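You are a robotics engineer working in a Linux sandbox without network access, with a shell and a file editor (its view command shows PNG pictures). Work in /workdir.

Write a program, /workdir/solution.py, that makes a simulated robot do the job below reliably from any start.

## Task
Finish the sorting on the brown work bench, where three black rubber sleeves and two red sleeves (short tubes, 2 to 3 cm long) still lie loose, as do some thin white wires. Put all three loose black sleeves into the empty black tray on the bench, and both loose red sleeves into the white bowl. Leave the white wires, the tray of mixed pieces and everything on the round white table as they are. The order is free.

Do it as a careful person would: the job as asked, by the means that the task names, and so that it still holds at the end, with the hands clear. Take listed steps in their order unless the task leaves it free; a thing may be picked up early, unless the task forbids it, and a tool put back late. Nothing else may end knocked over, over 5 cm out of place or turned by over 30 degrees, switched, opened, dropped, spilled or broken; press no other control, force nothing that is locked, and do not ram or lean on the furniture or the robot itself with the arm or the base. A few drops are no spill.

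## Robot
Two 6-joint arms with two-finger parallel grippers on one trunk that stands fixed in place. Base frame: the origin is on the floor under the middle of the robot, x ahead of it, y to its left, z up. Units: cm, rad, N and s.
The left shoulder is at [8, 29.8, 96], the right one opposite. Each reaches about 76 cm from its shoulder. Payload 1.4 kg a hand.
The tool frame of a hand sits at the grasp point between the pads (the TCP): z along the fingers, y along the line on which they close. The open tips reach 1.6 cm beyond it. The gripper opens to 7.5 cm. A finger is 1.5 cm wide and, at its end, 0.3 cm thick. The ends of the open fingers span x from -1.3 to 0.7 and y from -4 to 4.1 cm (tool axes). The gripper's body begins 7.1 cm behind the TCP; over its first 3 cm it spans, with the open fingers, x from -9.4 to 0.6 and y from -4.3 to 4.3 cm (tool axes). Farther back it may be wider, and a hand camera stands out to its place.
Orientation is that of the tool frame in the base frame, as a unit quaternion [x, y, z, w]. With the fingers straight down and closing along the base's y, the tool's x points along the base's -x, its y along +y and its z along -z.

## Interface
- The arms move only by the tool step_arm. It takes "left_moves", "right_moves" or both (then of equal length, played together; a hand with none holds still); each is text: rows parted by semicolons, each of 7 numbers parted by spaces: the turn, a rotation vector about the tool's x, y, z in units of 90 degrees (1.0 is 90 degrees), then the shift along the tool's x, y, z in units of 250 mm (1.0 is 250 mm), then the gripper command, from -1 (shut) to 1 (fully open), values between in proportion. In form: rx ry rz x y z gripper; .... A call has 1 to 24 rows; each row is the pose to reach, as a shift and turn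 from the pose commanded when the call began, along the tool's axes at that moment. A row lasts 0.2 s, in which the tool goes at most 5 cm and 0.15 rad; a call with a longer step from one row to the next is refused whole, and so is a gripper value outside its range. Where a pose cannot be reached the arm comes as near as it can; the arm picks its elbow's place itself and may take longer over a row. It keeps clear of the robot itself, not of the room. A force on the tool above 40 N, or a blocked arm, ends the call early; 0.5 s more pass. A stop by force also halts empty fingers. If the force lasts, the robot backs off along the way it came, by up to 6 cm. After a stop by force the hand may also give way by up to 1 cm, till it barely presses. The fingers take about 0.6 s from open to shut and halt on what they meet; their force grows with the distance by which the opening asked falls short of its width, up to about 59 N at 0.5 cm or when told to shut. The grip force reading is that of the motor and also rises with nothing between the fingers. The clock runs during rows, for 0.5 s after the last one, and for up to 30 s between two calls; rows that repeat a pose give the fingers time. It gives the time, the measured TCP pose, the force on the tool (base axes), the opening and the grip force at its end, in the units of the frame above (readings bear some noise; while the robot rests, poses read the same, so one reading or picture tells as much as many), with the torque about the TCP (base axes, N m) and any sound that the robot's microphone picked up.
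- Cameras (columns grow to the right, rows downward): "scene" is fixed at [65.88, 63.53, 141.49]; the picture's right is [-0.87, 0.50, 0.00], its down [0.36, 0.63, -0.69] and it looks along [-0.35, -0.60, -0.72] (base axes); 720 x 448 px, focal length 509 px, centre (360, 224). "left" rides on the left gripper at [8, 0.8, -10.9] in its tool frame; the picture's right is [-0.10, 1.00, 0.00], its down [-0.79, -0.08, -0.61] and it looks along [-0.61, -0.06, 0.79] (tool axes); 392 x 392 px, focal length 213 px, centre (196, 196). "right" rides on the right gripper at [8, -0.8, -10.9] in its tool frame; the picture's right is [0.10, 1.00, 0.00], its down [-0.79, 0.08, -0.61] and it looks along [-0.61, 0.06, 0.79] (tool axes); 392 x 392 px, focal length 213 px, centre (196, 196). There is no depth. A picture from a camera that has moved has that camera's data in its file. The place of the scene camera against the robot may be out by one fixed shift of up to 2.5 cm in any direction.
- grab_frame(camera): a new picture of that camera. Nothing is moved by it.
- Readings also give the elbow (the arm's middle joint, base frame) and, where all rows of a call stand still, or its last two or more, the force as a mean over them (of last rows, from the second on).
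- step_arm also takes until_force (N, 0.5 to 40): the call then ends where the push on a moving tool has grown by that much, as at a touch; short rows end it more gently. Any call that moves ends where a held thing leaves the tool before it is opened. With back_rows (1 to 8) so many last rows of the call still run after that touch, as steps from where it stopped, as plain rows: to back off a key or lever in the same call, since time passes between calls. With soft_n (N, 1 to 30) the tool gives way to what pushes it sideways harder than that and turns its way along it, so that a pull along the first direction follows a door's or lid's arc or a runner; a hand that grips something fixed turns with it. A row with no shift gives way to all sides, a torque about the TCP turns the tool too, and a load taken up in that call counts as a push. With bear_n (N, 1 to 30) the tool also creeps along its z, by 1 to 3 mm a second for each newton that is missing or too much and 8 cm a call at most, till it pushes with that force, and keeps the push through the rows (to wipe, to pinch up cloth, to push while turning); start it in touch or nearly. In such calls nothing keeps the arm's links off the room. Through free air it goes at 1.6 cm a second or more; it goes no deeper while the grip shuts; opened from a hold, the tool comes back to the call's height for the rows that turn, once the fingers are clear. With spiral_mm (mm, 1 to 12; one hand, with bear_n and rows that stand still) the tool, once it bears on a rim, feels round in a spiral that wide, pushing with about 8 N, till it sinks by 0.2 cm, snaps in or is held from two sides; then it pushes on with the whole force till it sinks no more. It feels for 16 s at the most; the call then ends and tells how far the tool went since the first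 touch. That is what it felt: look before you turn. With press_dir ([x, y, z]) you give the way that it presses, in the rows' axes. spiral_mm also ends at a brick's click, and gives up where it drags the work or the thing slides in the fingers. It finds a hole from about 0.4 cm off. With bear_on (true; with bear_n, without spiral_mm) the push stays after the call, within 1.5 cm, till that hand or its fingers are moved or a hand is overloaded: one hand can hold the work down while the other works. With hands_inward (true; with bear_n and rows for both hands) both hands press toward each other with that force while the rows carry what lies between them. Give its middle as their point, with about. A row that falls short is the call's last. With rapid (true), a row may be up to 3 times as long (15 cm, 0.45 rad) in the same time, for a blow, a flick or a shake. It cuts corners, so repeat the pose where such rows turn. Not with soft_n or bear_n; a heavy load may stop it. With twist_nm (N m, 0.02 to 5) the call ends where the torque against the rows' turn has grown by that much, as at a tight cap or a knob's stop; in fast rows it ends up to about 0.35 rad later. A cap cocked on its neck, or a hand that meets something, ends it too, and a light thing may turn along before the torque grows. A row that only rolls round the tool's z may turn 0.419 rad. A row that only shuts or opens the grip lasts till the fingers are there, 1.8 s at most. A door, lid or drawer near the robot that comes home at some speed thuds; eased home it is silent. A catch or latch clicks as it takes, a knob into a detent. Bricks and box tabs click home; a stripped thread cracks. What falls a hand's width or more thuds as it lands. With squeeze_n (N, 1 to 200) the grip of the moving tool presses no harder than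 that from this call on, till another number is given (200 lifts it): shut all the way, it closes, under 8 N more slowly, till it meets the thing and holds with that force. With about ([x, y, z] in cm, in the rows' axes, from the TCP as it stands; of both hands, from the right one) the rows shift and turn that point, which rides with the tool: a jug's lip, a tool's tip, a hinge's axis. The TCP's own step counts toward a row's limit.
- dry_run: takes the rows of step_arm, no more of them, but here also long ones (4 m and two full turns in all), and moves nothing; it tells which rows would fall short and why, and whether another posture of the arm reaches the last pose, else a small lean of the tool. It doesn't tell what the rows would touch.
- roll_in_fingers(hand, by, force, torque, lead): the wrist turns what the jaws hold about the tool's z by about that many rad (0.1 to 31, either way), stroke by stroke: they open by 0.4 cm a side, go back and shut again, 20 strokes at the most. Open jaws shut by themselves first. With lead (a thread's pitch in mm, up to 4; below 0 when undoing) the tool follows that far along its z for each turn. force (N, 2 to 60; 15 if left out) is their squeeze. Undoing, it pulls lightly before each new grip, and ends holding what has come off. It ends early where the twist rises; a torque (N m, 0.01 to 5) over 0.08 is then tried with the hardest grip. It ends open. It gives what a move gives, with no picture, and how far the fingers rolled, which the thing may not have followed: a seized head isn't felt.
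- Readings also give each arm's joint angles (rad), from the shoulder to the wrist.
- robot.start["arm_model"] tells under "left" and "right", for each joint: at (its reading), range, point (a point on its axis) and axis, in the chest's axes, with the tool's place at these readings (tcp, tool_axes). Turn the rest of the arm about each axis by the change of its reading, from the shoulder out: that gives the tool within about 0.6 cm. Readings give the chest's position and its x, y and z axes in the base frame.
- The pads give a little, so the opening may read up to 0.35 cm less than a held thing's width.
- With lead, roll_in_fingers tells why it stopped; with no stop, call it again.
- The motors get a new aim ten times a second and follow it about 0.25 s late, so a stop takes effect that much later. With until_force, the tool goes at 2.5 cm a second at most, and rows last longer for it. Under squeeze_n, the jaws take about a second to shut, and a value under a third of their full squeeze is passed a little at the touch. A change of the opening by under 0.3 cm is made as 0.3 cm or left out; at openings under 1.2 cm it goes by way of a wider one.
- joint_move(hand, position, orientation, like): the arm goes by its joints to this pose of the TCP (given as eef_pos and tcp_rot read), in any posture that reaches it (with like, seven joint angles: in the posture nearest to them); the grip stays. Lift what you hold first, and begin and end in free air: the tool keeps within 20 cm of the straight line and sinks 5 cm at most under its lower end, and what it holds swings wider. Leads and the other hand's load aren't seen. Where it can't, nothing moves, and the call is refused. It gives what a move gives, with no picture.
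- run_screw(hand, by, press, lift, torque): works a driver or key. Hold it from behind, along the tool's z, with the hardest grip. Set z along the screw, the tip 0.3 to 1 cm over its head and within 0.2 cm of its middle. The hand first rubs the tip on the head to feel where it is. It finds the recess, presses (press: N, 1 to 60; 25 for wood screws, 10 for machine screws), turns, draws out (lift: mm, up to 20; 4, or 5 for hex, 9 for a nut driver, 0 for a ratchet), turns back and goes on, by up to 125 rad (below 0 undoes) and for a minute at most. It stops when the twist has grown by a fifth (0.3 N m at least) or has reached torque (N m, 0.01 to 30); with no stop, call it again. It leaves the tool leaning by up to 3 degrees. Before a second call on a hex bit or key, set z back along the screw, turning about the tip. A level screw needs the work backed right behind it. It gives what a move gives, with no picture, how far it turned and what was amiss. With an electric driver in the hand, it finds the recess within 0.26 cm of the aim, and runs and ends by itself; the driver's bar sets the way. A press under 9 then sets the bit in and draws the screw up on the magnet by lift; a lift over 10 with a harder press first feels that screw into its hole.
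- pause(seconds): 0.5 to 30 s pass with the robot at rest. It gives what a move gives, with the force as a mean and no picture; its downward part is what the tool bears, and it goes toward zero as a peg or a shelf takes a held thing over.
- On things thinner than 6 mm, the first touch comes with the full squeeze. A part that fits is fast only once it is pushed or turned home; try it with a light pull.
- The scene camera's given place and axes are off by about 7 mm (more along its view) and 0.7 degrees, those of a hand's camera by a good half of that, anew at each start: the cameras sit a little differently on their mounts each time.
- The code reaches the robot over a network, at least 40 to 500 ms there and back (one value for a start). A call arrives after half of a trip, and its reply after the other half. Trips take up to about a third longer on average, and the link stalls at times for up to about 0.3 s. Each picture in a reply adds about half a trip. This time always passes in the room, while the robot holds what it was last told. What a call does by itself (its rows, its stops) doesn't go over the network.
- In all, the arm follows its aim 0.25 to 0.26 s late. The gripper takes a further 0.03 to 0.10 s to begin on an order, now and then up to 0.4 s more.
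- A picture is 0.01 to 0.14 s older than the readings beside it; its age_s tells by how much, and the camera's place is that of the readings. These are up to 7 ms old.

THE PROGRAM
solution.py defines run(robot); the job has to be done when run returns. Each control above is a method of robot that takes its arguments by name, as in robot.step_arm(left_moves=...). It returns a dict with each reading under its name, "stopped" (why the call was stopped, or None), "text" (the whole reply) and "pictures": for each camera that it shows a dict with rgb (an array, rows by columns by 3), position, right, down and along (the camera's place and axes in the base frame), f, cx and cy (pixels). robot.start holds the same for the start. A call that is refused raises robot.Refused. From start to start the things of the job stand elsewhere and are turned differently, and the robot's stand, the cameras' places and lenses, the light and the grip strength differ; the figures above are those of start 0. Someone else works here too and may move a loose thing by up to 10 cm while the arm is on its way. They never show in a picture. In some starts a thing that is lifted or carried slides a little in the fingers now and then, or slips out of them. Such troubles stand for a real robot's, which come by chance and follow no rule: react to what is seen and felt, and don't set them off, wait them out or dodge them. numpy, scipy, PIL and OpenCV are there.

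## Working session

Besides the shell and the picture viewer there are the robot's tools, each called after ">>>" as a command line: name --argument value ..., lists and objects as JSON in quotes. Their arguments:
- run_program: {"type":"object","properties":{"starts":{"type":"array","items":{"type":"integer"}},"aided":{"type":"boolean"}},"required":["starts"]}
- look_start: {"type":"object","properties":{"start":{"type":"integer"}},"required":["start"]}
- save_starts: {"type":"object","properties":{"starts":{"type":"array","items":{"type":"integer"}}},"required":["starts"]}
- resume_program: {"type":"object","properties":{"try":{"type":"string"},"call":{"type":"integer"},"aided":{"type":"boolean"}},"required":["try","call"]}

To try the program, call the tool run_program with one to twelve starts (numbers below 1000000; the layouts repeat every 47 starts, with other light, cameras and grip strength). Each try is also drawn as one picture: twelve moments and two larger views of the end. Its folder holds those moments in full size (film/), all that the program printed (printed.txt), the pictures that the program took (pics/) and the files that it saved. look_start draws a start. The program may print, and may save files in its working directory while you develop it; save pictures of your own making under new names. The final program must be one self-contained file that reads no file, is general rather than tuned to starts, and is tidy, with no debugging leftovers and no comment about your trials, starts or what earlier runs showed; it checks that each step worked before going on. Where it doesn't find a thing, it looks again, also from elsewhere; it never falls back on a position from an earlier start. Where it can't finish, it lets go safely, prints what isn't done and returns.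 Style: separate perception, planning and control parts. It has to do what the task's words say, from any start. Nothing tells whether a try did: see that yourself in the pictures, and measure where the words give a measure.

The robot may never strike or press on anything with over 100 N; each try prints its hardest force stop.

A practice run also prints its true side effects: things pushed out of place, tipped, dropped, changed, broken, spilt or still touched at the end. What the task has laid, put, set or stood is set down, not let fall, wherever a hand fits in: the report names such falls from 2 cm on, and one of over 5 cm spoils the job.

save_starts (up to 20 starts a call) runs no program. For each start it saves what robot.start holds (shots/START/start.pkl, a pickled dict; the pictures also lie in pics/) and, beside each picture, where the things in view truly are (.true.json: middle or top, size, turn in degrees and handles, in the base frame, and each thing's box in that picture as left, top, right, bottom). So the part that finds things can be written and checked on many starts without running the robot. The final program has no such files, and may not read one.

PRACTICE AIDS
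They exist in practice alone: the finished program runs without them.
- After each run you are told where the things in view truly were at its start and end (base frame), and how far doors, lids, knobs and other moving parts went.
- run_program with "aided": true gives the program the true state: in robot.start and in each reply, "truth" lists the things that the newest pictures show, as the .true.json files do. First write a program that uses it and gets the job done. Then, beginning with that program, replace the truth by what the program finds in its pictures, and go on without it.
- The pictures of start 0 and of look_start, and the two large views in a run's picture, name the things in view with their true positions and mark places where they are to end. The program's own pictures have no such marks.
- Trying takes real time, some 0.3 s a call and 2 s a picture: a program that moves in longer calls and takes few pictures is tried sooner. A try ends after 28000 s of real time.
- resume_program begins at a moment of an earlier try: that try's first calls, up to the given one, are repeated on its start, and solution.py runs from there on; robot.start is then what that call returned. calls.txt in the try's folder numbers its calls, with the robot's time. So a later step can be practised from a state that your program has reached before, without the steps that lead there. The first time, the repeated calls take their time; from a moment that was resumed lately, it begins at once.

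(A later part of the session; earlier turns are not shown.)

```bash
cd /workdir && sed -n 1,560p solution.py
```

```text
"""Sort the loose sleeves on the bench: black ones into the empty tray, red ones into the bowl.

The readings of the arms are some degrees off, so the program first calibrates both arms and
all cameras on the small things that lie on the bench. It then looks again before every grasp
and every release, and feels for the surface instead of trusting a height.

Lengths are in cm and angles in rad. A posture is the six angles of an arm.
"""
import contextlib
import itertools
from collections import namedtuple
from dataclasses import dataclass, field

import cv2
import numpy as np
from scipy.ndimage import map_coordinates
from scipy.spatial import cKDTree
from scipy.spatial.transform import Rotation

# ---------------------------------------------------------------------------------------------
# The job and the sizes of its things
# ---------------------------------------------------------------------------------------------

BENCH_Z = 72.0
SIDES = {"left": 1, "right": -1}
JOB = {"black": ("tray", 3), "red": ("bowl", 2)}
LENGTH = {"black": 2.9, "red": 2.3, "wire": 5.8}
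RADIUS = {"black": 0.57, "red": 0.37, "wire": 0.14}
WORK_AREA = np.array([[26.0, -56.0], [92.0, 56.0]])
UP = np.array([0.0, 0.0, 1.0])


# ---------------------------------------------------------------------------------------------
# Geometry
# ---------------------------------------------------------------------------------------------

def turn(axis, angle):
    """Rotation matrices about base axis 0, 1 or 2, for an array of angles."""
    angle = np.asarray(angle, float)
    i, j = (axis + 1) % 3, (axis + 2) % 3
    matrix = np.zeros(angle.shape + (3, 3))
    matrix[..., axis, axis] = 1
    matrix[..., i, i] = matrix[..., j, j] = np.cos(angle)
    matrix[..., j, i] = np.sin(angle)
    matrix[..., i, j] = -np.sin(angle)
    return matrix


def small_turn(angles):
    return turn(0, angles[..., 0]) @ turn(1, angles[..., 1]) @ turn(2, angles[..., 2])


def hand_axes(bearing, tilt, swing, roll):
    """Tool axes: fingers down, tilted outward along the bearing, swung to the left, rolled."""
    down = np.diag([-1.0, 1.0, -1.0])
    return turn(2, bearing) @ turn(1, -tilt) @ turn(0, swing) @ down @ turn(2, roll)


def rotate(axes, vector):
    return (axes @ np.asarray(vector, float)[..., None])[..., 0]


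def norm(vectors):
    return np.linalg.norm(vectors, axis=-1)


def heading(angle):
    return np.stack([np.cos(angle), np.sin(angle)], -1)


def at_height(xy, z):
    xy = np.asarray(xy, float)
    return np.concatenate([xy, np.broadcast_to(z, xy.shape[:-1])[..., None]], -1)


class Kinematics:
    """Closed-form kinematics of one arm, for arrays of postures or poses.

    A posture is: bearing, rise of the upper arm, elbow, wrist pitch, swing and roll.
    """

    JOINTS = [0, 1, 3, 4, 5, 6]

    def __init__(self, model, chest):
        points = np.array(model["point"])[self.JOINTS] + chest
        axes = np.array(model["axis"])[self.JOINTS]
        tcp = np.array(model["tcp"]) + chest
        tool = Rotation.from_matrix(np.array(model["tool_axes"]).T).as_matrix()
        wrist = points[4] + axes[4] * ((points[5] - points[4]) @ axes[4])
        self.base = points[0] * [1, 1, 0]
        self.wrist_in_tool = tool.T @ (wrist - tcp)
        chain = np.array([*points[1:4], wrist]) - self.base
        chain = chain @ np.cross(axes[1], UP) + 1j * chain[:, 2]
        self.shoulder, self.links = chain[0], np.abs(np.diff(chain))
        sense = np.sign([axes[0, 2], -1, -1, -1, axes[4] @ np.cross(tool[:, 2], axes[1]),
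                         axes[5] @ tool[:, 2]])
        travel = (np.array(model["range"]).T - model["at"])[:, self.JOINTS] * sense
        self.low, self.high = self.inverse(tcp, tool) + np.sort(travel, axis=0)

    def joints(self, posture):
        """Places of the shoulder, the elbow, the forearm's end and the wrist."""
        links = self.links * np.exp(1j * np.cumsum(posture[..., 1:4], -1))
        chain = self.shoulder + np.cumsum(np.insert(links, 0, 0, axis=-1), -1)
        outward = heading(posture[..., 0])[..., None, :]
        return self.base + at_height(chain.real[..., None] * outward, chain.imag)

    def forward(self, posture):
        tilt = posture[..., 1:4].sum(-1) + np.pi / 2
        axes = hand_axes(posture[..., 0], tilt, posture[..., 4], posture[..., 5])
        return self.joints(posture)[..., 3, :] - axes @ self.wrist_in_tool, axes

    def inverse(self, position, axes):
        """The posture for a tool pose; the elbow is straight where the pose is too far."""
        wrist = position + axes @ self.wrist_in_tool - self.base
        bearing = np.arctan2(wrist[..., 1], wrist[..., 0])
        local = turn(2, -bearing) @ axes
        tilt = np.arctan2(local[..., 0, 2], -local[..., 2, 2])
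        swing = np.arcsin(np.clip(local[..., 1, 2], -1, 1))
        roll = np.arctan2(local[..., 1, 0], local[..., 1, 1])
        pitch = tilt - np.pi / 2
        upper, fore, last = self.links
        span = norm(wrist[..., :2]) + 1j * wrist[..., 2] - last * np.exp(1j * pitch) - self.shoulder
        cosine = (np.abs(span) ** 2 - upper ** 2 - fore ** 2) / (2 * upper * fore)
        bend = np.arccos(np.clip(cosine, -1, 1))
        rise = np.angle(span) + np.arctan2(fore * np.sin(bend), upper + fore * np.cos(bend))
        return np.stack([bearing, rise, -bend, pitch - rise + bend, swing, roll], -1)

    def leeway(self, posture):
        """How far a posture is from the nearest joint limit or from a stretched elbow."""
        limits = np.minimum(posture - self.low, self.high - posture).min(-1)
        return np.minimum(limits, -posture[..., 2] - 0.2)

    def sag(self, posture):
        """How far the joints give under the arm's own weight, unseen by the motors."""
        reach = norm((self.joints(posture)[..., 3, :] - self.base)[..., :2])
        give = np.zeros_like(posture)
        give[..., 1] = -0.0005 * (reach - 37)
        give[..., 3] = -0.016 * np.cos(posture[..., 1:4].sum(-1))
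        give[..., 4] = -0.016 * posture[..., 4]
        return give

    def bearing(self, xy):
        offset = np.asarray(xy)[..., :2] - self.base[:2]
        return np.arctan2(offset[..., 1], offset[..., 0])


def gripper_blocks(opening):
    """The fingers and their rail as blocks of 2 x 2 x 2 corners, in the tool frame."""
    finger = [(1.6, -0.8, 0.5, 0.25), (0.4, -1.4, 0.5, 0.45), (-1.2, -3.0, 0.55, 0.75),
              (-4.2, -5.8, 0.6, 2.0), (-6.0, -9.2, 0.6, 2.7), (-7.1, -9.4, 0.6, 2.7)]
    stacks = [[(z, back, front, side * opening / 2, side * (opening / 2 + thickness))
               for z, back, front, thickness in finger] for side in (-1, 1)]
    stacks.append([(z, -9.4, 0.6, -4.4, 4.4) for z in (-7.1, -10.0)])
    return np.array([[[[(x, y, z) for y in sides] for x in (back, front)]
                      for z, back, front, *sides in pair]
                     for stack in stacks for pair in zip(stack, stack[1:])])


@dataclass(frozen=True)
class VesselShape:
    """An open vessel whose rim is a rounded square; one with no straight part is round.

    The profile gives heights by the distance beyond the rim. Where the fingers take hold of the
    wall, it lies inside the rim by the inset and leans outward by the slant.
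    """
    straight: float
    corner: float
    profile: tuple
    inset: float
    slant: float

    @property
    def height(self):
        return self.profile[-1][1]

    @property
    def floor(self):
        return self.profile[0][1]

    def outside(self, local):
        """Distance beyond the rim of points in the vessel's own plan; negative inside."""
        excess = np.abs(local) - self.straight
        return norm(np.maximum(excess, 0)) + np.minimum(excess.max(-1), 0) - self.corner

    def surface(self, outside):
        """Height of the vessel's upper surface over the bench."""
        return np.interp(outside, *zip(*self.profile), right=0)

    def outline(self, grow=0.0):
        arc = self.straight + (self.corner + grow) * heading(np.linspace(0, np.pi / 2, 12))
        quarter = np.vstack([arc[0] * [1, 0], arc, arc[-1] * [0, 1]]) @ [1, 1j]
        run = np.concatenate([[0], np.cumsum(np.abs(np.diff(quarter)))])
        quarter = np.interp((np.arange(14) + 0.5) / 14 * run[-1], run, quarter)
        points = np.concatenate([quarter * 1j ** k for k in range(4)])
        return np.column_stack([points.real, points.imag])


VESSELS = {
    "bowl": VesselShape(0.0, 7.5, ((-4.5, 0.9), (-3.0, 1.8), (-1.8, 3.2), (-0.9, 5.0),
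                                   (-0.4, 6.8), (0.0, 6.8)), 0.45, 0.2),
    "tray": VesselShape(6.9, 1.75, ((-2.0, 0.4), (-0.9, 5.5), (0.0, 5.5)), 0.7, 0.15),
}
VESSELS["mixed"] = VESSELS["tray"]


def sighted_height(kind):
    """Height of the point by which a thing is located: a sleeve's middle, a rim's centre."""
    return BENCH_Z + (VESSELS[kind].height if kind in VESSELS else RADIUS[kind])


def placed(plan, poses, z):
    """Points of a plan, laid at poses (x, y, yaw) and at a height."""
    points = plan @ [1, 1j] * np.exp(1j * poses[..., 2:]) + poses[..., :1] + 1j * poses[..., 1:2]
    return at_height(np.stack([points.real, points.imag], -1), z)


def grid(*axes):
    return np.stack(np.meshgrid(*axes, indexing="ij"), -1).reshape(-1, len(axes))


# ---------------------------------------------------------------------------------------------
# Perception: finding things in one picture
# ---------------------------------------------------------------------------------------------

MIN_SLEEVE = {"black": 0.6, "red": 0.52}
MIN_VESSEL = 0.6


@dataclass
class Camera:
    position: np.ndarray
    axes: np.ndarray
    focal: float
    centre: np.ndarray

    def depth(self, points):
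        return (points - self.position) @ self.axes[:, 2]

    def project(self, points):
        local = (points - self.position[..., None, :]) @ self.axes
        return local[..., :2] / np.maximum(local[..., 2:], 0.5) * self.focal + self.centre

    def on_plane(self, pixels, z):
        rays = at_height((pixels - self.centre) / self.focal, 1.0) @ self.axes.T
        return self.position + rays * (z - self.position[2]) / np.minimum(rays[..., 2:], -1e-3)


@dataclass
class Sighting:
    kind: str
    pixel: np.ndarray
    yaw: float
    score: float


def in_work_area(points):
    return ((points[..., :2] > WORK_AREA[0]) & (points[..., :2] < WORK_AREA[1])).all(-1)


def climb(score, poses, steps):
    """Refine the best of some poses (x, y, yaw) on ever finer grids."""
    for step in steps:
        best = poses[score(poses, step[0]).argmax()]
        poses = best + grid(*[np.arange(-2, 3)] * 3) * [step[0], step[0], step[1]] / 2
    scores = score(poses, steps[-1][0])
    return poses[scores.argmax()], scores.max()


class Picture:
    """A camera frame, with masks of what is clear of the arms, and free of vessels as well."""

    def __init__(self, rgb, camera):
        self.camera = camera
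        colour = cv2.GaussianBlur(np.asarray(rgb, np.float32), (0, 0), 0.8) + 6
        self.red, self.green, self.blue = colour.transpose(2, 0, 1)
        self.warmth = np.log(2 * self.red / (self.green + self.blue))
        self.light = np.log(self.blue)
        self.clear, self.free = np.ones((2, *self.light.shape), np.uint8)

    def _hide(self, corners, margin, masks):
        corners = corners[self.camera.depth(corners) > 1]
        if len(corners):
            hull = cv2.convexHull(self.camera.project(corners).round().astype(np.int32))
            for mask in masks:
                cv2.fillConvexPoly(mask, hull, 0)
                cv2.polylines(mask, [hull], True, 0, 2 * margin)

    def hide_limb(self, corners, margin):
        self._hide(corners, margin, (self.clear, self.free))

    def sample(self, image, points):
        pixels = self.camera.project(points)
        return map_coordinates(image, [pixels[..., 1], pixels[..., 0]], np.float32, order=1)

    def shows(self, points):
        """Whether a sleeve at each of the points would be plain to see."""
        around = points[:, None] + at_height(grid([-1.8, 0, 1.8], [-1.8, 0, 1.8]), 0.0)
        rays = self.camera.position - points
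        return ((self.sample(self.free, around).min(-1) > 0.9) & (rays[:, 2] > 0.4 * norm(rays))
                & (self.camera.focal > 3.8 * self.camera.depth(points)))

    def _sighting(self, kind, pose, score):
        pixel = self.camera.project(at_height([pose[:2]], sighted_height(kind)))[0]
        return Sighting(kind, pixel, pose[2], score)

    def find_vessel(self, kind, near=None):
        """Fit a rim: the bowl is brighter than the bench, a tray greyer.

        The empty tray is told from the one of mixed pieces by its smooth inside. Most of a rim
        must be in view, but from overhead an arc of the bowl is enough.
        """
        shape, z = VESSELS[kind], sighted_height(kind)
        feature = self.light / 0.4 if kind == "bowl" else -self.warmth / 0.12
        rough = np.abs(self.light - cv2.medianBlur(self.light, 5)) > 0.07
        unlike = (rough | (self.warmth > np.median(self.warmth[self.free > 0]) + 0.05)) * 1.0
        middle = grid(np.linspace(-4.5, 4.5, 8), np.linspace(-4.5, 4.5, 8))

        def score(poses, reach):
            inner, outer = (placed(shape.outline(d), poses, z) for d in (-reach, reach))
            seen = self.sample(self.free, inner) * self.sample(self.free, outer)
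            edge = np.tanh(self.sample(feature, inner) - self.sample(feature, outer))
            clutter = self.sample(unlike * self.free, placed(middle, poses, z)).mean(-1)
            if kind == "mixed":
                clutter = 2 * np.maximum(0.3 - clutter, 0)
            overhead = (norm(poses[:, :2] - self.camera.position[:2]) < 12) & (kind == "bowl")
            share = np.maximum(seen.mean(-1), np.where(overhead, 0.45, 0.7))
            return (edge * seen).mean(-1) / share - clutter

        low, high = WORK_AREA + [[10, -9], [0, 9]] if near is None else (near - 14, near + 14)
        poses = grid(np.arange(low[0], high[0], 1.4), np.arange(low[1], high[1], 1.4),
                     np.arange(0, np.pi / 2, 0.175) if shape.straight else [0])
        pose, quality = climb(score, poses, [(1.1, 0.14), (0.6, 0.07), (0.35, 0.035), (0.3, 0.02)])
        return self._sighting(kind, pose, quality), pose

    def hide_vessel(self, kind, pose):
        shape = VESSELS[kind]
        levels = [(shape.profile[0][0] + 1, 0), (-0.5, shape.height / 2), (0.2, shape.height)]
        self._hide(np.vstack([placed(shape.outline(grow), pose, BENCH_Z + height)
                              for grow, height in levels]), 1, (self.free,))

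    def find_small_things(self):
        """Sightings of sleeves and of single wires, and the pixels of all wires."""
        rows, columns = np.indices(self.free.shape)
        places = self.camera.on_plane(np.dstack([columns, rows]), BENCH_Z)
        bench = in_work_area(places) & (self.free > 0)
        if not bench.any():
            return [], np.zeros((0, 2))

        def contrast(image, low, high):
            """Excess over the bench around, which itself varies only from low to high."""
            offset = image - np.median(image[bench])
            levels = np.interp(offset * self.free, (low, high), (0.5, 255)).astype(np.uint8)
            return offset - low - cv2.medianBlur(levels, 51) * (high - low) / 255

        grey, bright = -contrast(self.warmth, -0.1, 0.05), contrast(self.light, -0.45, 1.5)
        redness = (self.red - 1.8 * self.green + 0.8 * self.blue) / np.exp(self.light - bright)
        redness = contrast(redness, -1.0, 1.0) * np.interp(self.red, (170, 235), (1, 3))
        red = np.clip((redness - 0.15) / 0.4, 0, 1)
        black = np.clip((grey - 0.05) / 0.14, 0, 1)
        pixels_per_cm = self.camera.focal / norm(places - self.camera.position)
        white = np.clip((bright - np.interp(pixels_per_cm, (5, 10), (0.55, 1.0))) / 0.3, 0, 1)
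        wires, litter = self._find_wires((bright > 0.45) & (grey > 0.08) & bench)
        return (self._find_sleeves("black", black * (1 - white), black, bench)
                + self._find_sleeves("red", red, np.maximum(red, white), bench) + wires), litter

    def _silhouette(self, kind, poses, along, across, margin):
        """Points on the silhouettes of lying sleeves, given as fractions of their half sizes."""
        centres = at_height(poses[:, :2], sighted_height(kind))
        axes = at_height(heading(poses[:, 2]), 0.0)
        sight = centres - self.camera.position
        sight /= norm(sight)[:, None]
        side = np.cross(axes, sight)
        sine = norm(side)[:, None]
        side /= sine
        bulge = RADIUS[kind] * np.sqrt(np.abs(1 - sine ** 2) * (1 - across ** 2))
        lengthwise = along * (LENGTH[kind] / 2 * sine + bulge + margin)
        return (centres[:, None] + lengthwise[..., None] * np.cross(sight, side)[:, None]
                + (across * (RADIUS[kind] + margin))[:, None] * side[:, None])

    def _find_sleeves(self, kind, colour, not_bench, bench):
        inside = grid(np.linspace(-0.88, 0.88, 7), [-0.75, -0.25, 0.25, 0.75]).T
        spread = np.linspace(-0.75, 0.75, 5)
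        around = np.vstack([grid([-1, 1], spread, [0.12, 0.3, 0.55]),
                            grid(spread, [-1, 1], [0.12, 0.3, 0.55])]).T
        colour, not_bench = colour * self.free, np.where(self.free, not_bench, 0.4)

        def score(poses, _):
            return (self.sample(colour, self._silhouette(kind, poses, *inside, 0)).mean(-1)
                    - self.sample(not_bench, self._silhouette(kind, poses, *around)).mean(-1))

        blobs = cv2.GaussianBlur(colour, (0, 0), 2) - cv2.GaussianBlur(not_bench, (0, 0), 14)
        peaks = (blobs == cv2.dilate(blobs, np.ones((11, 11)))) & (blobs > 0.3) & bench
        seeds = np.argwhere(peaks)[np.argsort(-blobs[peaks])[:40], ::-1]
        nearby = grid(np.arange(-1.2, 1.3, 0.4), np.arange(-1.2, 1.3, 0.4), np.arange(0, 3.1, 0.39))
        fits = [climb(score, nearby + [x, y, 0], [(0.35, 0.35), (0.16, 0.16), (0.06, 0.06)])
                for x, y, _ in self.camera.on_plane(seeds, sighted_height(kind))]
        kept = []
        for pose, quality in sorted(fits, key=lambda fit: -fit[1]):
            clear = self.sample(self.clear, self._silhouette(kind, pose[None], *around))
            if (clear.mean() > 0.9 and quality > MIN_SLEEVE[kind]
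                    and all(norm(pose[:2] - other[:2]) > 1.5 for other, _ in kept)):
                kept.append((pose, quality))
        return [self._sighting(kind, pose, quality) for pose, quality in kept]

    def _find_wires(self, mask):
        count, labels, stats, _ = cv2.connectedComponentsWithStats(mask.astype(np.uint8))
        thickness = cv2.distanceTransform(mask.astype(np.uint8), cv2.DIST_L2, 3)
        wires, litter = [], [np.zeros((0, 2))]
        for label in np.flatnonzero(stats[1:count, cv2.CC_STAT_AREA] > 12) + 1:
            blob = labels == label
            pixels = np.argwhere(blob)[:, ::-1]
            points = self.camera.on_plane(pixels, sighted_height("wire"))
            middle = points.mean(0)
            axes = np.linalg.eigh(np.cov(points[:, :2].T))[1]
            local = (points - middle)[:, :2] @ axes
            width, length = np.ptp(local, axis=0)
            radius = (thickness[blob].max() - 1) * self.camera.depth(middle) / self.camera.focal
            if length < 3.5 or radius > 0.4:
                continue
            litter.append(pixels[::3])
            if abs(length - LENGTH["wire"]) < 0.7 and width < 1.3 and self.shows(points).all():
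                centre = middle[:2] + axes[:, 1] * (local[:, 1].min() + length / 2)
                wires.append(self._sighting("wire", [*centre, 0.0], 1.0))
        return wires, np.vstack(litter)


def camera_shift(mount, frames):
    """How far a hand camera sits from its given place, judged by the outline of the fingers.

    frames holds pictures of the empty hand with their openings; the shift is in camera axes.
    """
    edges = [((0.48, 0.25, 1.6), (0.53, 0.72, -1.16), 8, 1),
             ((0.53, 0.72, -1.16), (0.57, 1.96, -4.2), 12, 1),
             ((0.45, 0.05, 1.6), (-0.79, 0.0, 1.6), 4, -1),
             ((-0.79, 0.0, 1.6), (-4.58, 0.18, -2.8), 14, -1)]
    points = np.vstack([np.linspace(a, b, count) for a, b, count, _ in edges])
    outward = np.vstack([[(0, sense, 0)] * count for _, _, count, sense in edges])
    pictures = [Picture(rgb, mount) for rgb, _ in frames]
    features = [np.log(picture.red) + picture.warmth for picture in pictures]

    def score(shifts, reach):
        total = 0
        for feature, (_, opening) in zip(features, frames):
            for mirror in ([1, 1, 1], [1, -1, 1]):
                rims = [(points + outward * d + [0, opening / 2, 0]) * mirror
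                        for d in (reach, -reach)]
                pixels = mount.project(np.array(rims)[:, None] - (shifts @ mount.axes.T)[:, None])
                beside, finger = map_coordinates(feature, [pixels[..., 1], pixels[..., 0]], order=1)
                total = total + np.tanh((beside - finger) / 0.8).mean(-1)
        return total

    across = np.arange(-1.35, 1.4, 0.15)
    shifts = grid(across, across, np.arange(-1.2, 1.3, 0.4))
    return climb(score, shifts, [(0.18, 0.4), (0.1, 0.2), (0.06, 0.1)])[0]


# ---------------------------------------------------------------------------------------------
# Perception: one estimate of the robot's errors and of where the things lie
# ---------------------------------------------------------------------------------------------

@dataclass(eq=False)
class Thing:
    """Something seen at rest. Once it has moved, it is a new thing."""
    kind: str
    xy: np.ndarray
    yaw: float
    column: int
    vantages: list = field(default_factory=list)
    missed: int = 0
    present: bool = True

    @property
    def seen(self):
        """From how many places it was seen; only what lies on the bench fits two of them."""
        return len(self.vantages)

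    @property
    def pose(self):
        return np.array([*self.xy, self.yaw])

    @property
    def point(self):
        return at_height(self.xy, sighted_height(self.kind))

    def beyond_rim(self, points):
        """How far points lie outside this vessel, seen from above."""
        return VESSELS[self.kind].outside((points[..., :2] - self.xy) @ turn(2, self.yaw)[:2, :2])

    def rim(self, grow=0.0):
        return placed(VESSELS[self.kind].outline(grow), self.pose, sighted_height(self.kind))


@dataclass
class View:
    source: str
    posture: np.ndarray
    pixels: dict = field(default_factory=dict)
    litter: np.ndarray = None


class WorldModel:
    """Bundle adjustment over all pictures and touches.

    The scene camera has an unknown shift and turn. Each arm has unknown joint offsets, a shift,
    and a shift and turn of its camera on the hand.
    """

    SCENE_PRIOR = [1.5] * 3 + [0.012] * 3
    JOINT_PRIOR = [0.012, 0.012, 0.022, 0.075, 0.03, 0.05]
    ARM_PRIOR = JOINT_PRIOR + [0.3, 0.3, 0.4] + [0.08, 0.08, 0.3] + [0.008] * 3
    PRIOR = np.array(SCENE_PRIOR + ARM_PRIOR * 2)
    ERRORS = {"scene": slice(0, 6), "left": slice(6, 21), "right": slice(21, 36)}
    SIGHTING_ERROR = {"black": 0.1, "red": 0.08, "wire": 0.18, "bowl": 0.2, "tray": 0.2,
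                      "mixed": 0.6}
    JOINT_PLAY = np.array([0.003, 0.001, 0.0015, 0.003, 0.003, 0.003])
    TOUCH_ERROR = 0.12

    def __init__(self, start, arms):
        self.kinematics = {side: arm.kinematics for side, arm in arms.items()}
        self.mounts, self.home = {}, {}
        for source, data in start["pictures"].items():
            position = np.array(data["position"])
            axes = np.column_stack([data["right"], data["down"], data["along"]])
            if source in arms:
                kinematics = self.kinematics[source]
                tcp, tool = kinematics.forward(arms[source].posture)
                position, axes = tool.T @ (position - tcp), tool.T @ axes
                self.home[source] = kinematics.inverse(kinematics.base + [34, 0, 85],
                                                       hand_axes(0, 0, 0, 0))
            self.mounts[source] = Camera(position, axes, data["f"],
                                         np.array([data["cx"], data["cy"]]) - 0.5)
        self.shifts = {source: np.zeros(3) for source in self.mounts}
        self.finger_frames = {side: [] for side in arms}
        self.errors = np.zeros(len(self.PRIOR))
        self.covariance = np.diag(self.PRIOR ** 2)
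        self.things, self.views, self.touches = [], [], []
        self.wire_points = np.zeros((0, 3))

    def present(self, *kinds):
        return [t for t in self.things if t.present and (not kinds or t.kind in kinds)]

    def vessel(self, kind):
        return next(iter(self.present(kind)), None)

    def _shift(self, side, errors):
        """The joint offsets turn the hand, but leave it in place in the middle of its range."""
        forward, home = self.kinematics[side].forward, self.home[side]
        return errors[..., 6:9] + forward(home)[0] - forward(home + errors[..., :6])[0]

    def tool_pose(self, side, posture, errors=None):
        """Where the tool truly is when the motors read a posture."""
        errors = self.errors[self.ERRORS[side]] if errors is None else errors
        kinematics, posture = self.kinematics[side], posture + errors[..., :6]
        position, axes = kinematics.forward(posture + kinematics.sag(posture))
        return position + self._shift(side, errors), axes

    def posture_for(self, side, position, axes):
        """What the motors must read for the tool to be truly at a pose."""
        errors = self.errors[self.ERRORS[side]]
        posture = self.kinematics[side].inverse(position - self._shift(side, errors), axes)
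```

```bash
cd /workdir && sed -n 560,1080p solution.py
```

```text
        posture = self.kinematics[side].inverse(position - self._shift(side, errors), axes)
        return posture - self.kinematics[side].sag(posture) - errors[:6]

    def camera(self, source, posture, errors=None):
        errors = self.errors[self.ERRORS[source]] if errors is None else errors
        mount = self.mounts[source]
        position = mount.position + rotate(mount.axes, self.shifts[source] + errors[..., -6:-3])
        axes = small_turn(errors[..., -3:])
        if source in SIDES:
            tcp, tool = self.tool_pose(source, posture, errors)
            position, axes = tcp + rotate(tool @ axes, position), tool @ axes
        return Camera(position, axes @ mount.axes, mount.focal, mount.centre)

    def predict(self, view, things):
        """Pixels of things in a view, their derivatives by all unknowns, and their noise."""
        part, step = self.ERRORS[view.source], 1e-5
        errors = self.errors[part]
        camera = self.camera(view.source, view.posture)
        varied = self.camera(view.source, view.posture, errors + step * np.eye(len(errors)))
        points = np.array([thing.point for thing in things])
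        pixels = camera.project(points)
        slopes = np.zeros((len(things), 2, len(self.errors) + 2 * len(self.things)))
        slopes[:, :, part] = np.moveaxis(varied.project(points) - pixels, 0, -1) / step
        for axis, shift in enumerate(step * np.eye(3)[:2]):
            columns = [thing.column + axis for thing in things]
            moved = camera.project(points + shift)
            slopes[range(len(things)), :, columns] = (moved - pixels) / step
        blur = np.array([self.SIGHTING_ERROR[thing.kind] for thing in things])
        noise = np.hypot(0.5, blur * camera.focal / np.maximum(camera.depth(points), 1))
        slopes, noise = slopes.reshape(2 * len(things), -1), np.diag(np.repeat(noise, 2) ** 2)
        if view.source in SIDES:
            play = slopes[:, part][:, :6] * self.JOINT_PLAY
            noise += play @ play.T
        return pixels, slopes, noise

    def _residuals(self):
        """Weighted misfits with their derivatives; outliers count for little."""
        for view in self.views:
            if view.pixels:
                pixels, slopes, noise = self.predict(view, list(view.pixels))
                misfit = np.array(list(view.pixels.values())) - pixels
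                noise += np.diag(np.repeat(norm(misfit) / 3, 2) ** 2)
                weight = np.linalg.inv(np.linalg.cholesky(noise))
                yield weight @ misfit.ravel(), weight @ slopes
        for side, posture, point, z in self.touches:
            part, step = self.ERRORS[side], 1e-5
            tcp, tool = self.tool_pose(side, posture, self.errors[part] + step * np.eye(16, 15, -1))
            heights = (tcp + tool @ point)[:, 2]
            slopes = np.zeros((1, len(self.errors) + 2 * len(self.things)))
            slopes[0, part] = (heights[1:] - heights[0]) / step
            weight = 1 / np.hypot(self.TOUCH_ERROR, (z - heights[0]) / 2.5)
            yield (z - heights[:1]) * weight, slopes * weight

    def _solve(self):
        stiffness = np.concatenate([self.PRIOR ** -2, np.full(2 * len(self.things), 1e-3)])
        for _ in range(5):
            matrix = np.diag(stiffness)
            pull = -stiffness * np.pad(self.errors, (0, 2 * len(self.things)))
            for misfit, slopes in self._residuals():
                matrix += slopes.T @ slopes
                pull += slopes.T @ misfit
            self.covariance = np.linalg.inv(matrix)
            change = self.covariance @ pull
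            self.errors = self.errors + change[:len(self.errors)]
            for thing in self.things:
                thing.xy = thing.xy + change[thing.column:thing.column + 2]
            if change @ pull < 0.05:
                return

    def _match(self, view, sightings):
        """The jointly most likely pairing of known things with sightings."""
        camera = self.camera(view.source, view.posture)
        things = [thing for thing in self.present() if camera.depth(thing.point) > 3
                  and (np.abs(camera.project(thing.point) / camera.centre - 1) < 1.3).all()]
        if not things or not sightings:
            return {}
        expected, slopes, noise = self.predict(view, things)
        uncertainty = slopes @ self.covariance @ slopes.T + noise
        alike = np.array([[s.kind == thing.kind for s in sightings] for thing in things])
        pixels, each = np.array([s.pixel for s in sightings]), np.arange(len(things))

        def odds(mean, spread):
            own = spread.reshape(len(things), 2, len(things), 2)[each, :, each]
            misfit = pixels - mean[:, None]
            distance = (misfit @ np.linalg.inv(own) * misfit).sum(-1)
            return 11 - (distance + np.log(np.linalg.det(own))[:, None]) / 2

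        def grow(i, j):
            mean, spread, left, pairs, total = expected, uncertainty, alike.copy(), {}, 0
            gains = odds(mean, spread)
            while gains[i, j] > 0:
                pairs[things[i]], total = sightings[j], total + gains[i, j]
                left[i, :] = left[:, j] = False
                rows = slice(2 * i, 2 * i + 2)
                gain = spread[:, rows] @ np.linalg.inv(spread[rows, rows])
                mean = mean + (gain @ (pixels[j] - mean[i])).reshape(-1, 2)
                spread = spread - gain @ spread[rows]
                spread[rows, rows] = np.eye(2)
                gains = np.where(left, odds(mean, spread), -1)
                i, j = np.unravel_index(gains.argmax(), gains.shape)
            return total, pairs

        seeds = np.argwhere(alike & (odds(expected, uncertainty) > 0))
        return max((grow(*seed) for seed in seeds), key=lambda h: h[0], default=(0, {}))[1]

    def _hide_arm(self, picture, side, posture, opening, own):
        tcp, tool = self.tool_pose(side, posture)
        for block in gripper_blocks(opening):
            picture.hide_limb(tcp + block.reshape(-1, 3) @ tool.T, 5)
        if own:
            picture.free[int(picture.free.shape[0] * 0.75):] = 0
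            return
        bones = [*self.kinematics[side].joints(posture), tcp + tool @ [-4.4, 0, -11],
                 tcp + tool @ [7, 0, -12]]
        cube = grid(*[[-3.5, 3.5]] * 3)
        for a, b in zip(bones, bones[1:]):
            picture.hide_limb(np.vstack([a + cube, b + cube]), 2)

    def _detect(self, view, rgb, hands):
        picture = Picture(rgb, self.camera(view.source, view.posture))
        for side, (posture, opening) in hands.items():
            self._hide_arm(picture, side, posture, opening, side == view.source)
        sightings = []
        for kind in VESSELS:
            known = self.vessel(kind)
            sighting, pose = picture.find_vessel(kind, known and known.xy)
            if sighting.score > MIN_VESSEL:
                sightings.append(sighting)
                picture.hide_vessel(kind, pose)
            elif known:
                picture.hide_vessel(kind, known.pose)
        small, litter = picture.find_small_things()
        return picture, sightings + small, litter

    def observe(self, source, rgb, hands):
        """Take in a frame; returns its picture and where it shows which things.

        hands gives each arm's posture and opening. The frame is read again for as long as it
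        changes the idea of where its own camera is.
        """
        view = View(source, hands[source][0] if source in hands else None)
        self.views.append(view)
        if source in hands and hands[source][1] > 2 and len(self.finger_frames[source]) < 7:
            self.finger_frames[source].append((rgb, hands[source][1]))
            self.shifts[source] = camera_shift(self.mounts[source], self.finger_frames[source])
        for _ in range(3):
            picture, sightings, view.litter = self._detect(view, rgb, hands)
            pairs = self._match(view, sightings)
            view.pixels = {thing: sighting.pixel for thing, sighting in pairs.items()}
            self._solve()
            camera = self.camera(source, view.posture)
            if np.abs(camera.axes - picture.camera.axes).max() < 0.01:
                break
        for sighting in sightings:
            if not any(sighting is paired for paired in pairs.values()):
                pairs[self._add_thing(sighting, camera)] = sighting
        for thing, sighting in pairs.items():
            view.pixels[thing] = sighting.pixel
            thing.yaw, thing.missed = sighting.yaw, 0
            if all(norm(camera.position - vantage) > 8 for vantage in thing.vantages):
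                thing.vantages.append(camera.position)
        for thing in self.present(*LENGTH):
            if thing not in pairs and picture.shows(thing.point[None])[0]:
                thing.missed += 1
                thing.present = thing.missed < min(thing.seen, 2)
        self._solve()
        self.wire_points = self._locate_wires()
        camera = self.camera(source, view.posture)
        return picture, {thing: camera.on_plane(pixel, thing.point[2])[:2]
                         for thing, pixel in view.pixels.items()}

    def _add_thing(self, sighting, camera):
        xy = camera.on_plane(sighting.pixel, sighted_height(sighting.kind))[:2]
        for other in self.present(sighting.kind):
            if other.kind in VESSELS or norm(other.xy - xy) < 1.2:
                other.present = False
        column = len(self.errors) + 2 * len(self.things)
        self.things.append(Thing(sighting.kind, xy, sighting.yaw, column))
        return self.things[-1]

    def note_touch(self, side, posture, point, z):
        """A point of the tool has met a level surface of known height."""
        self.touches.append((side, posture, point, z))
        self._solve()

    def _locate_wires(self):
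        """Points at which two views agree on a wire; the scene camera counts as one view."""
        clouds = {}
        for number, view in enumerate(self.views):
            points = self.camera(view.source, view.posture).on_plane(view.litter,
                                                                     sighted_height("wire"))
            clouds.setdefault(number if view.source in SIDES else view.source, []).append(points)
        clouds = [np.vstack(parts) for parts in clouds.values()]
        cells = [cloud[:, :2].round() @ [1, 1j] for cloud in clouds]
        known, votes = np.unique(np.concatenate([np.unique(c) for c in cells]), return_counts=True)
        return np.vstack(clouds)[np.isin(np.concatenate(cells), known[votes > 1])]


# ---------------------------------------------------------------------------------------------
# Planning
# ---------------------------------------------------------------------------------------------

TRAVEL_Z = BENCH_Z + 9.5
HOVER = 4.5
PINCH = np.array([-0.15, 0.0, 1.2])
MARGINS = np.array([0.2, 0.55, 0.9, 1.4])
ELBOW_ROOM = 5.0
RIM_BITE = 1.3
VESSEL_SHIFT = {"bowl": 4.0, "tray": 3.0}

GraspStyle = namedtuple("GraspStyle", "endwise play cost")
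GRASP_STYLES = [GraspStyle(False, 1.8, 0), GraspStyle(False, 1.1, 1.5), GraspStyle(True, 1.5, 3)]


def hand_points(opening):
    """Points all over the gripper, its camera and the camera's stick, in the tool frame."""
    boxes = [grid([7.4, 10.6], [-2.3, 2.3], [-13.6, -10.6]), grid([0, 8], [-1, 1], [-13, -11.4])]
    points = []
    for block in [*gripper_blocks(opening), *np.reshape(boxes, (-1, 2, 2, 2, 3))]:
        for axis in range(3):
            first, last = block.take(0, axis), block.take(-1, axis)
            block = np.linspace(first, last, 2 + int(norm(last - first).max() / 1.6), axis=axis)
        skin = np.ones(block.shape[:3], bool)
        skin[1:-1, 1:-1, 1:-1] = False
        points.append(block[skin])
    return np.unique(np.vstack(points).round(3), axis=0)


def lowest(axes, points):
    """Height over the TCP of the lowest of some points of the tool."""
    return (axes[..., 2, :] @ points.T).min(-1)


def sleeve_points(kind, centre, direction):
    return centre + np.linspace(-0.5, 0.5, 5)[:, None] * LENGTH[kind] * direction


def wall_table(shape):
    """Heights that clear a vessel's wall by each margin, from 9 cm inside its rim, mm by mm."""
    outside = np.arange(-90, 20) / 10
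    wall = outside[(outside > shape.profile[0][0] + 0.15) & (outside <= 0)]
    room = MARGINS[:, None, None] ** 2 - (outside[:, None] - wall) ** 2
    return np.where(room >= 0, BENCH_Z + shape.surface(wall) + np.sqrt(np.abs(room)), 0).max(-1)


def shortfall(margin, least, ample):
    """A cost that is 0 for an ample margin, 1 at the least one and infinite below that."""
    return np.where(margin < least, np.inf, (np.maximum(ample - margin, 0) / (ample - least)) ** 2)


def cheapest(costs, surcharge):
    """Index and cost of the best candidate; the slow surcharge is reckoned only as needed."""
    order, best, least = np.argsort(costs), None, np.inf
    for first in range(0, len(order), 100):
        batch = order[first:first + 100]
        if costs[batch[0]] >= least:
            break
        total = costs[batch] + surcharge(batch)
        if total.min() < least:
            best, least = batch[total.argmin()], total.min()
    return best, least


@dataclass
class Target:
    """A true tool pose at which the fingers shut or open, and their opening when open."""
    position: np.ndarray
    axes: np.ndarray
    opening: float
    cost: float

    @property
    def hover(self):
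        return self.position - HOVER * self.axes[:, 2]


@dataclass
class Load:
    """A sleeve in the fingers, as points along its axis in the tool frame."""
    kind: str
    points: np.ndarray

    @property
    def width(self):
        return max(np.ptp(self.points[:, 1]), 2 * RADIUS[self.kind])


class Planner:
    def __init__(self, world):
        self.world = world
        self.walls = {kind: wall_table(shape) for kind, shape in VESSELS.items()}
        self.hand = hand_points(3.0)
        self.tried = []

    def _leeway(self, side, positions, axes, offsets):
        postures = [self.world.posture_for(side, positions + offset, axes) for offset in offsets]
        return self.world.kinematics[side].leeway(np.array(postures)).min(0)

    def _overlap(self, points):
        """For each margin, how far each set of points must rise to clear the vessels' walls."""
        rise = np.zeros((len(MARGINS), len(points)))
        for vessel in self.world.present(*VESSELS):
            if norm(points[:, 0, :2] - vessel.xy).min() < 36:
                columns = (vessel.beyond_rim(points) * 10 + 90.5).astype(int)
                heights = self.walls[vessel.kind].take(columns, 1, mode="clip")
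                rise = np.maximum(rise, (heights - points[..., 2]).max(-1))
        return rise

    def _hidden(self, side, positions, axes, point):
        """For each tool pose, whether a vessel may hide a point of the bench from the camera."""
        rays = positions + axes @ self.world.mounts[side].position - point
        sight = point + np.linspace(0, 8, 14)[:, None] * (rays / rays[:, 2:])[:, None]
        return self._overlap(sight)[-1] > 0

    def _litter(self, sleeves):
        """A search tree over the wires and some sleeves."""
        points = [sleeve_points(s.kind, s.point, at_height(heading(s.yaw), 0.0)) for s in sleeves]
        return cKDTree(np.vstack([self.world.wire_points, *points]))

    def grasp(self, side, sleeve, xy, posture):
        """The best way to pinch a sleeve: across it, with less play if need be, or by its ends."""
        litter = self._litter([s for s in self.world.present(*JOB) if norm(s.xy - xy) > 1.2])
        options = [self._grasp(side, sleeve, xy, posture, litter, style) for style in GRASP_STYLES]
        return min(filter(None, options), key=lambda target: target.cost, default=None)

    def _grasp(self, side, sleeve, xy, posture, litter, style):
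        radius = RADIUS[sleeve.kind]
        opening = (LENGTH[sleeve.kind] if style.endwise else 2 * radius) + style.play
        hand = hand_points(opening)
        flip, skew, lean, tilt = np.radians(grid([0, 180], range(-30, 31, 10), range(-16, 17, 4),
                                                 range(-32, 41, 8))).T
        axes = (turn(2, sleeve.yaw + flip + skew + style.endwise * np.pi / 2) @ turn(0, lean)
                @ hand_axes(0, tilt, 0, 0))
        tips = [-0.15, 0, 1.6] + np.clip(tilt / 0.6, -1, 1)[:, None] * [0.65, 0, 0]
        positions = at_height(xy - rotate(axes, tips)[:, :2], BENCH_Z - lowest(axes, hand))
        leeway = self._leeway(side, positions, axes, (-2 * UP, 3 * UP, -HOVER * axes[:, :, 2]))
        bite = radius - np.abs(np.sin(lean)) * (opening / 2 + 0.25)
        costs = (style.cost + (1 + 2 * style.endwise) * ((skew / 0.3) ** 2 + (tilt / 0.7) ** 2)
                 + 4 * shortfall(bite, 0.08, radius) + 2 * shortfall(leeway, 0.04, 0.25)
                 + 0.3 * norm(self.world.posture_for(side, positions, axes) - posture))
        for earlier in self.tried:
            if norm(earlier.position[:2] - xy) < 2:
                costs += 1 + 1.5 * np.exp(-2 * ((axes - earlier.axes) ** 2).sum((1, 2)))

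        def surcharge(batch):
            points = positions[batch, None] + hand @ axes[batch].swapaxes(1, 2)
            sweep = [points - back * axes[batch, None, :, 2] for back in (0, HOVER / 2, HOVER)]
            tight = (self._overlap(np.hstack(sweep)) > 0).sum(0)
            nearest = litter.query(points[:, hand[:, 2] > -2])[0].min(-1)
            hovers = positions[batch] - HOVER * axes[batch, :, 2]
            return (np.array([0, 0.7, 3, 8, np.inf])[tight] + 12 * shortfall(nearest, 0, 1.5)
                    + 2 * self._hidden(side, hovers, axes[batch], sleeve.point))

        best, cost = cheapest(costs, surcharge)
        return None if best is None else Target(positions[best], axes[best], opening, cost)

    def grasp_after_shift(self, side, sleeve, vessel, shift, posture):
        """The grasp that there would be if a vessel stood elsewhere."""
        place, vessel.xy = vessel.xy, vessel.xy + shift[:2]
        grasp = self.grasp(side, sleeve, sleeve.xy, posture)
        vessel.xy = place
        return grasp

    def clearing(self, vessel, sleeve):
        """The shift of a vessel that best frees a sleeve and meets nothing, if there is one."""
        sleeves = [other for other in self.world.present(*JOB) if other is not sleeve]
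        rims = [other.rim() for other in self.world.present(*VESSELS) if other is not vessel]
        foot = VESSELS[vessel.kind].profile[0][0]
        shifts = at_height(VESSEL_SHIFT[vessel.kind] * heading(np.radians(range(0, 360, 10))), 0.0)
        gains = vessel.beyond_rim(sleeve.point - shifts) - vessel.beyond_rim(sleeve.point)
        for points, margin in [(self._litter(sleeves).data, foot + 3), *((r, 1.5) for r in rims)]:
            room = vessel.beyond_rim(points - shifts[:, None])
            gains[(room < np.minimum(vessel.beyond_rim(points), margin)).any(-1)] = -np.inf
        for other in sleeves:
            before, after = (vessel.beyond_rim(other.point - s) for s in (0, shifts))
            gains += np.minimum(after, ELBOW_ROOM) - min(before, ELBOW_ROOM)
        return shifts[gains.argmax()] if gains.max() > 1 else None

    def rim_grip(self, side, vessel, shift, posture):
        """Where to take a vessel by its rim to draw it along: a tray at the middle of a side."""
        shape, rim = VESSELS[vessel.kind], vessel.rim()
        sides = np.flatnonzero(norm(rim - vessel.point) < shape.straight + shape.corner + 0.1)
        index, flip, tilt = grid(sides, [0, np.pi], np.radians(range(-24, 25, 8))).T
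        outward, rim = (vessel.rim(1.0) - rim)[index.astype(int)], rim[index.astype(int)]
        axes = (turn(2, np.arctan2(-outward[:, 0], outward[:, 1])) @ turn(0, -shape.slant)
                @ hand_axes(0, tilt, 0, flip))
        positions = rim - shape.inset * outward - RIM_BITE * UP - axes @ PINCH
        leeway = self._leeway(side, positions, axes, (-UP, shift, 4 * UP))
        costs = ((np.cross(outward, shift)[:, 2] / 2) ** 2 + (tilt / 0.5) ** 2
                 + shortfall(leeway, 0.04, 0.25)
                 + 0.1 * norm(self.world.posture_for(side, positions, axes) - posture))
        for other in self.world.present(*VESSELS):
            if other is not vessel:
                costs += 3 * shortfall(other.beyond_rim(rim), 2.5, 6)
        best = costs.argmin()
        return Target(positions[best], axes[best], 3.0, costs[best]) if costs[best] < 9 else None

    @staticmethod
    def load(sleeve, xy, grasp):
        """How a sleeve will sit in the fingers once they have squared it up."""
        direction = at_height(heading(sleeve.yaw), 0.0) @ grasp.axes
        direction *= [0, 1, 0] if abs(direction[1]) > 0.7 else [1, 0, 1]
        centre = (at_height(xy, sleeve.point[2]) - grasp.position) @ grasp.axes * [1, 0, 1]
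        return Load(sleeve.kind, sleeve_points(sleeve.kind, centre, direction / norm(direction)))

    def into_vessel(self, side, load, vessel, taken, posture):
        """How to set a load down in a vessel, away from the offsets that are taken."""
        shape = VESSELS[vessel.kind]
        plan = grid(np.arange(-6.3, 6.4, 0.9), np.arange(-6.3, 6.4, 0.9))
        plan = plan[shape.outside(plan) < -2.2]
        costs = 2 * shortfall(-shape.outside(plan), 2.2, 2.5 - shape.profile[0][0])
        spots = placed(plan, vessel.pose, BENCH_Z + shape.floor)
        for offset in taken:
            costs += 3 * shortfall(norm(spots[:, :2] - vessel.xy - offset), 0, 4)
        return self._set_down(side, load, spots, costs, posture)

    def onto_bench(self, side, load, posture):
        """How to set a load down on a free part of the bench that both arms reach."""
        front = min(thing.xy[0] for thing in self.world.things if thing.seen > 1)
        spots = grid(max(front + 3, 38) + np.arange(0, 12, 2), range(-10, 11, 2), [BENCH_Z])
        costs = (0.15 * norm(spots[:, :2] - [40, 0])
                 + 8 * shortfall(self._litter(self.world.present(*JOB)).query(spots)[0], 3, 6))
        for vessel in self.world.present(*VESSELS):
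            costs += 8 * shortfall(vessel.beyond_rim(spots), 2, 6)
        return self._set_down(side, load, spots, costs, posture)

    def _set_down(self, side, load, spots, spot_costs, posture):
        """Where the hand cannot get right down, it lets go from as low as it can."""
        radius = RADIUS[load.kind]
        opening = load.width + 1.1
        hand = hand_points(opening)
        body = np.vstack([hand, *(load.points + radius * d for d in [*np.eye(3), *-np.eye(3)])])
        index, tilt, swing, roll = grid(range(len(spots)), np.radians(range(0, 86, 5)),
                                        np.radians([-15, 0, 15]),
                                        np.radians([-100, -70, -40, -15, 0, 15, 40, 70, 100])).T
        spots = spots[index.astype(int)]
        axes = hand_axes(self.world.kinematics[side].bearing(spots), tilt, swing, roll)
        positions = at_height((spots - axes @ load.points.mean(0))[:, :2],
                              spots[:, 2] - lowest(axes, body[body[:, 2] > -1]))
        costs = (spot_costs[index.astype(int)] + (tilt / 0.9) ** 2 + (swing / 0.5) ** 2
                 + 1.5 * shortfall(self._leeway(side, positions, axes, (5 * UP,)), 0.04, 0.25)
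                 + 0.3 * norm(self.world.posture_for(side, positions, axes) - posture))

        def surcharge(batch):
            points = positions[batch, None] + body @ axes[batch].swapaxes(1, 2)
            headroom = points[:, body[:, 2] < -3, 2].min(-1) - BENCH_Z
            _, gap, _, roomy = np.maximum(self._overlap(points), MARGINS[:, None] + 0.3 - headroom)
            positions[batch, 2] += gap
            leeway = self._leeway(side, positions[batch], axes[batch], (-UP,))
            return (2.5 * gap + 2 * np.maximum(gap - 1.5, 0) ** 2 + 0.8 * np.minimum(roomy - gap, 2)
                    + 0.5 * shortfall(leeway, 0.04, 0.25))

        best, cost = cheapest(costs, surcharge)
        return None if best is None else Target(positions[best], axes[best], opening, cost)

    def raised(self, side, position, axes, height=TRAVEL_Z):
        """The posture high over a pose; the hand leans outward if it must."""
        kinematics = self.world.kinematics[side]
        outward = turn(2, kinematics.bearing(position))
        leaning = outward @ turn(1, -np.radians(range(0, 60, 2))) @ outward.T @ axes
        positions = position + (axes - leaning) @ PINCH
        positions[:, 2] = np.maximum(positions[:, 2], height - lowest(leaning, self.hand))
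        postures = self.world.posture_for(side, positions, leaning)
        return postures[np.minimum(kinematics.leeway(postures), 0.04).argmax()]

    def shaft(self, side, position, axes):
        """Postures straight up from just over a pose to the travel height."""
        bottom = position[2] + lowest(axes, self.hand)
        return [self.raised(side, position, axes, height)
                for height in np.linspace(min(bottom + 1.5, TRAVEL_Z), TRAVEL_Z, 4)]

    def route(self, side, start, goal):
        """Postures from one high posture to another, arched so that the hand never dips."""
        share = np.linspace(0, 1, 13)
        path = np.linspace(start, goal, len(share))
        for _ in range(40):
            positions, axes = self.world.tool_pose(side, path)
            heights = positions[:, 2] + lowest(axes, self.hand)
            if heights.min() > min(heights[0], heights[-1], TRAVEL_Z) - 0.3:
                break
            path[:, 1] += 0.01 * np.sin(np.pi * share)
        return list(path)

    def parking(self, side):
        kinematics, place = self.world.kinematics[side], np.array([22.0, 36 * SIDES[side], 97])
        return kinematics.inverse(place, hand_axes(kinematics.bearing(place), 0, 0, 0))

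    def in_view(self, side, postures, points):
        """Which points a hand camera would see steeply enough, above or beside its gripper."""
        camera = self.world.camera(side, postures)
        across, down = np.moveaxis(camera.project(points) / camera.centre - 1, -1, 0)
        rays = camera.position[..., None, :] - points
        return ((np.abs(across) < 0.85) & (down > -0.85) & (down < 0.7 * np.abs(across) - 0.3)
                & (rays[..., 2] > 0.55 * norm(rays)))

    def viewpoint(self, side, posture, points, worth):
        """The view that tells most about the arm's errors and about some points of the bench."""
        world, kinematics = self.world, self.world.kinematics[side]
        x, y, z, tilt, swing, roll = grid(range(32, 61, 7), range(-6, 37, 7), [88, 94],
                                          [-0.15, 0.15, 0.45, 0.75], [-0.2, 0.2],
                                          np.linspace(-1.8, 1.8, 9)).T
        places = np.column_stack([x, y * SIDES[side], z])
        axes = hand_axes(kinematics.bearing(places), tilt, swing, roll)
        postures = kinematics.inverse(places, axes)
        usable = (kinematics.leeway(postures) > 0.1) & (z + lowest(axes, self.hand) > TRAVEL_Z + 3)
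        postures = postures[usable]
        marks = [thing for thing in world.present("bowl", "tray", *LENGTH) if not thing.missed]
        visible = self.in_view(side, postures, np.array([t.point for t in marks]).reshape(-1, 3))
        value = self.in_view(side, postures, points) @ worth - 0.15 * norm(postures - posture)

        def information(index):
            things = list(itertools.compress(marks, visible[index]))
            if len(things) < 2:
                return -2
            _, slopes, noise = world.predict(View(side, postures[index]), things)
            before = slopes @ world.covariance @ slopes.T + noise
            return (np.linalg.slogdet(before)[1] - np.linalg.slogdet(noise)[1]) / 2

        shortlist = np.argsort(-(value + 0.5 * np.minimum(visible.sum(1), 5)))[:1200:2]
        return postures[max(shortlist, key=lambda index: value[index] + information(index))]
```

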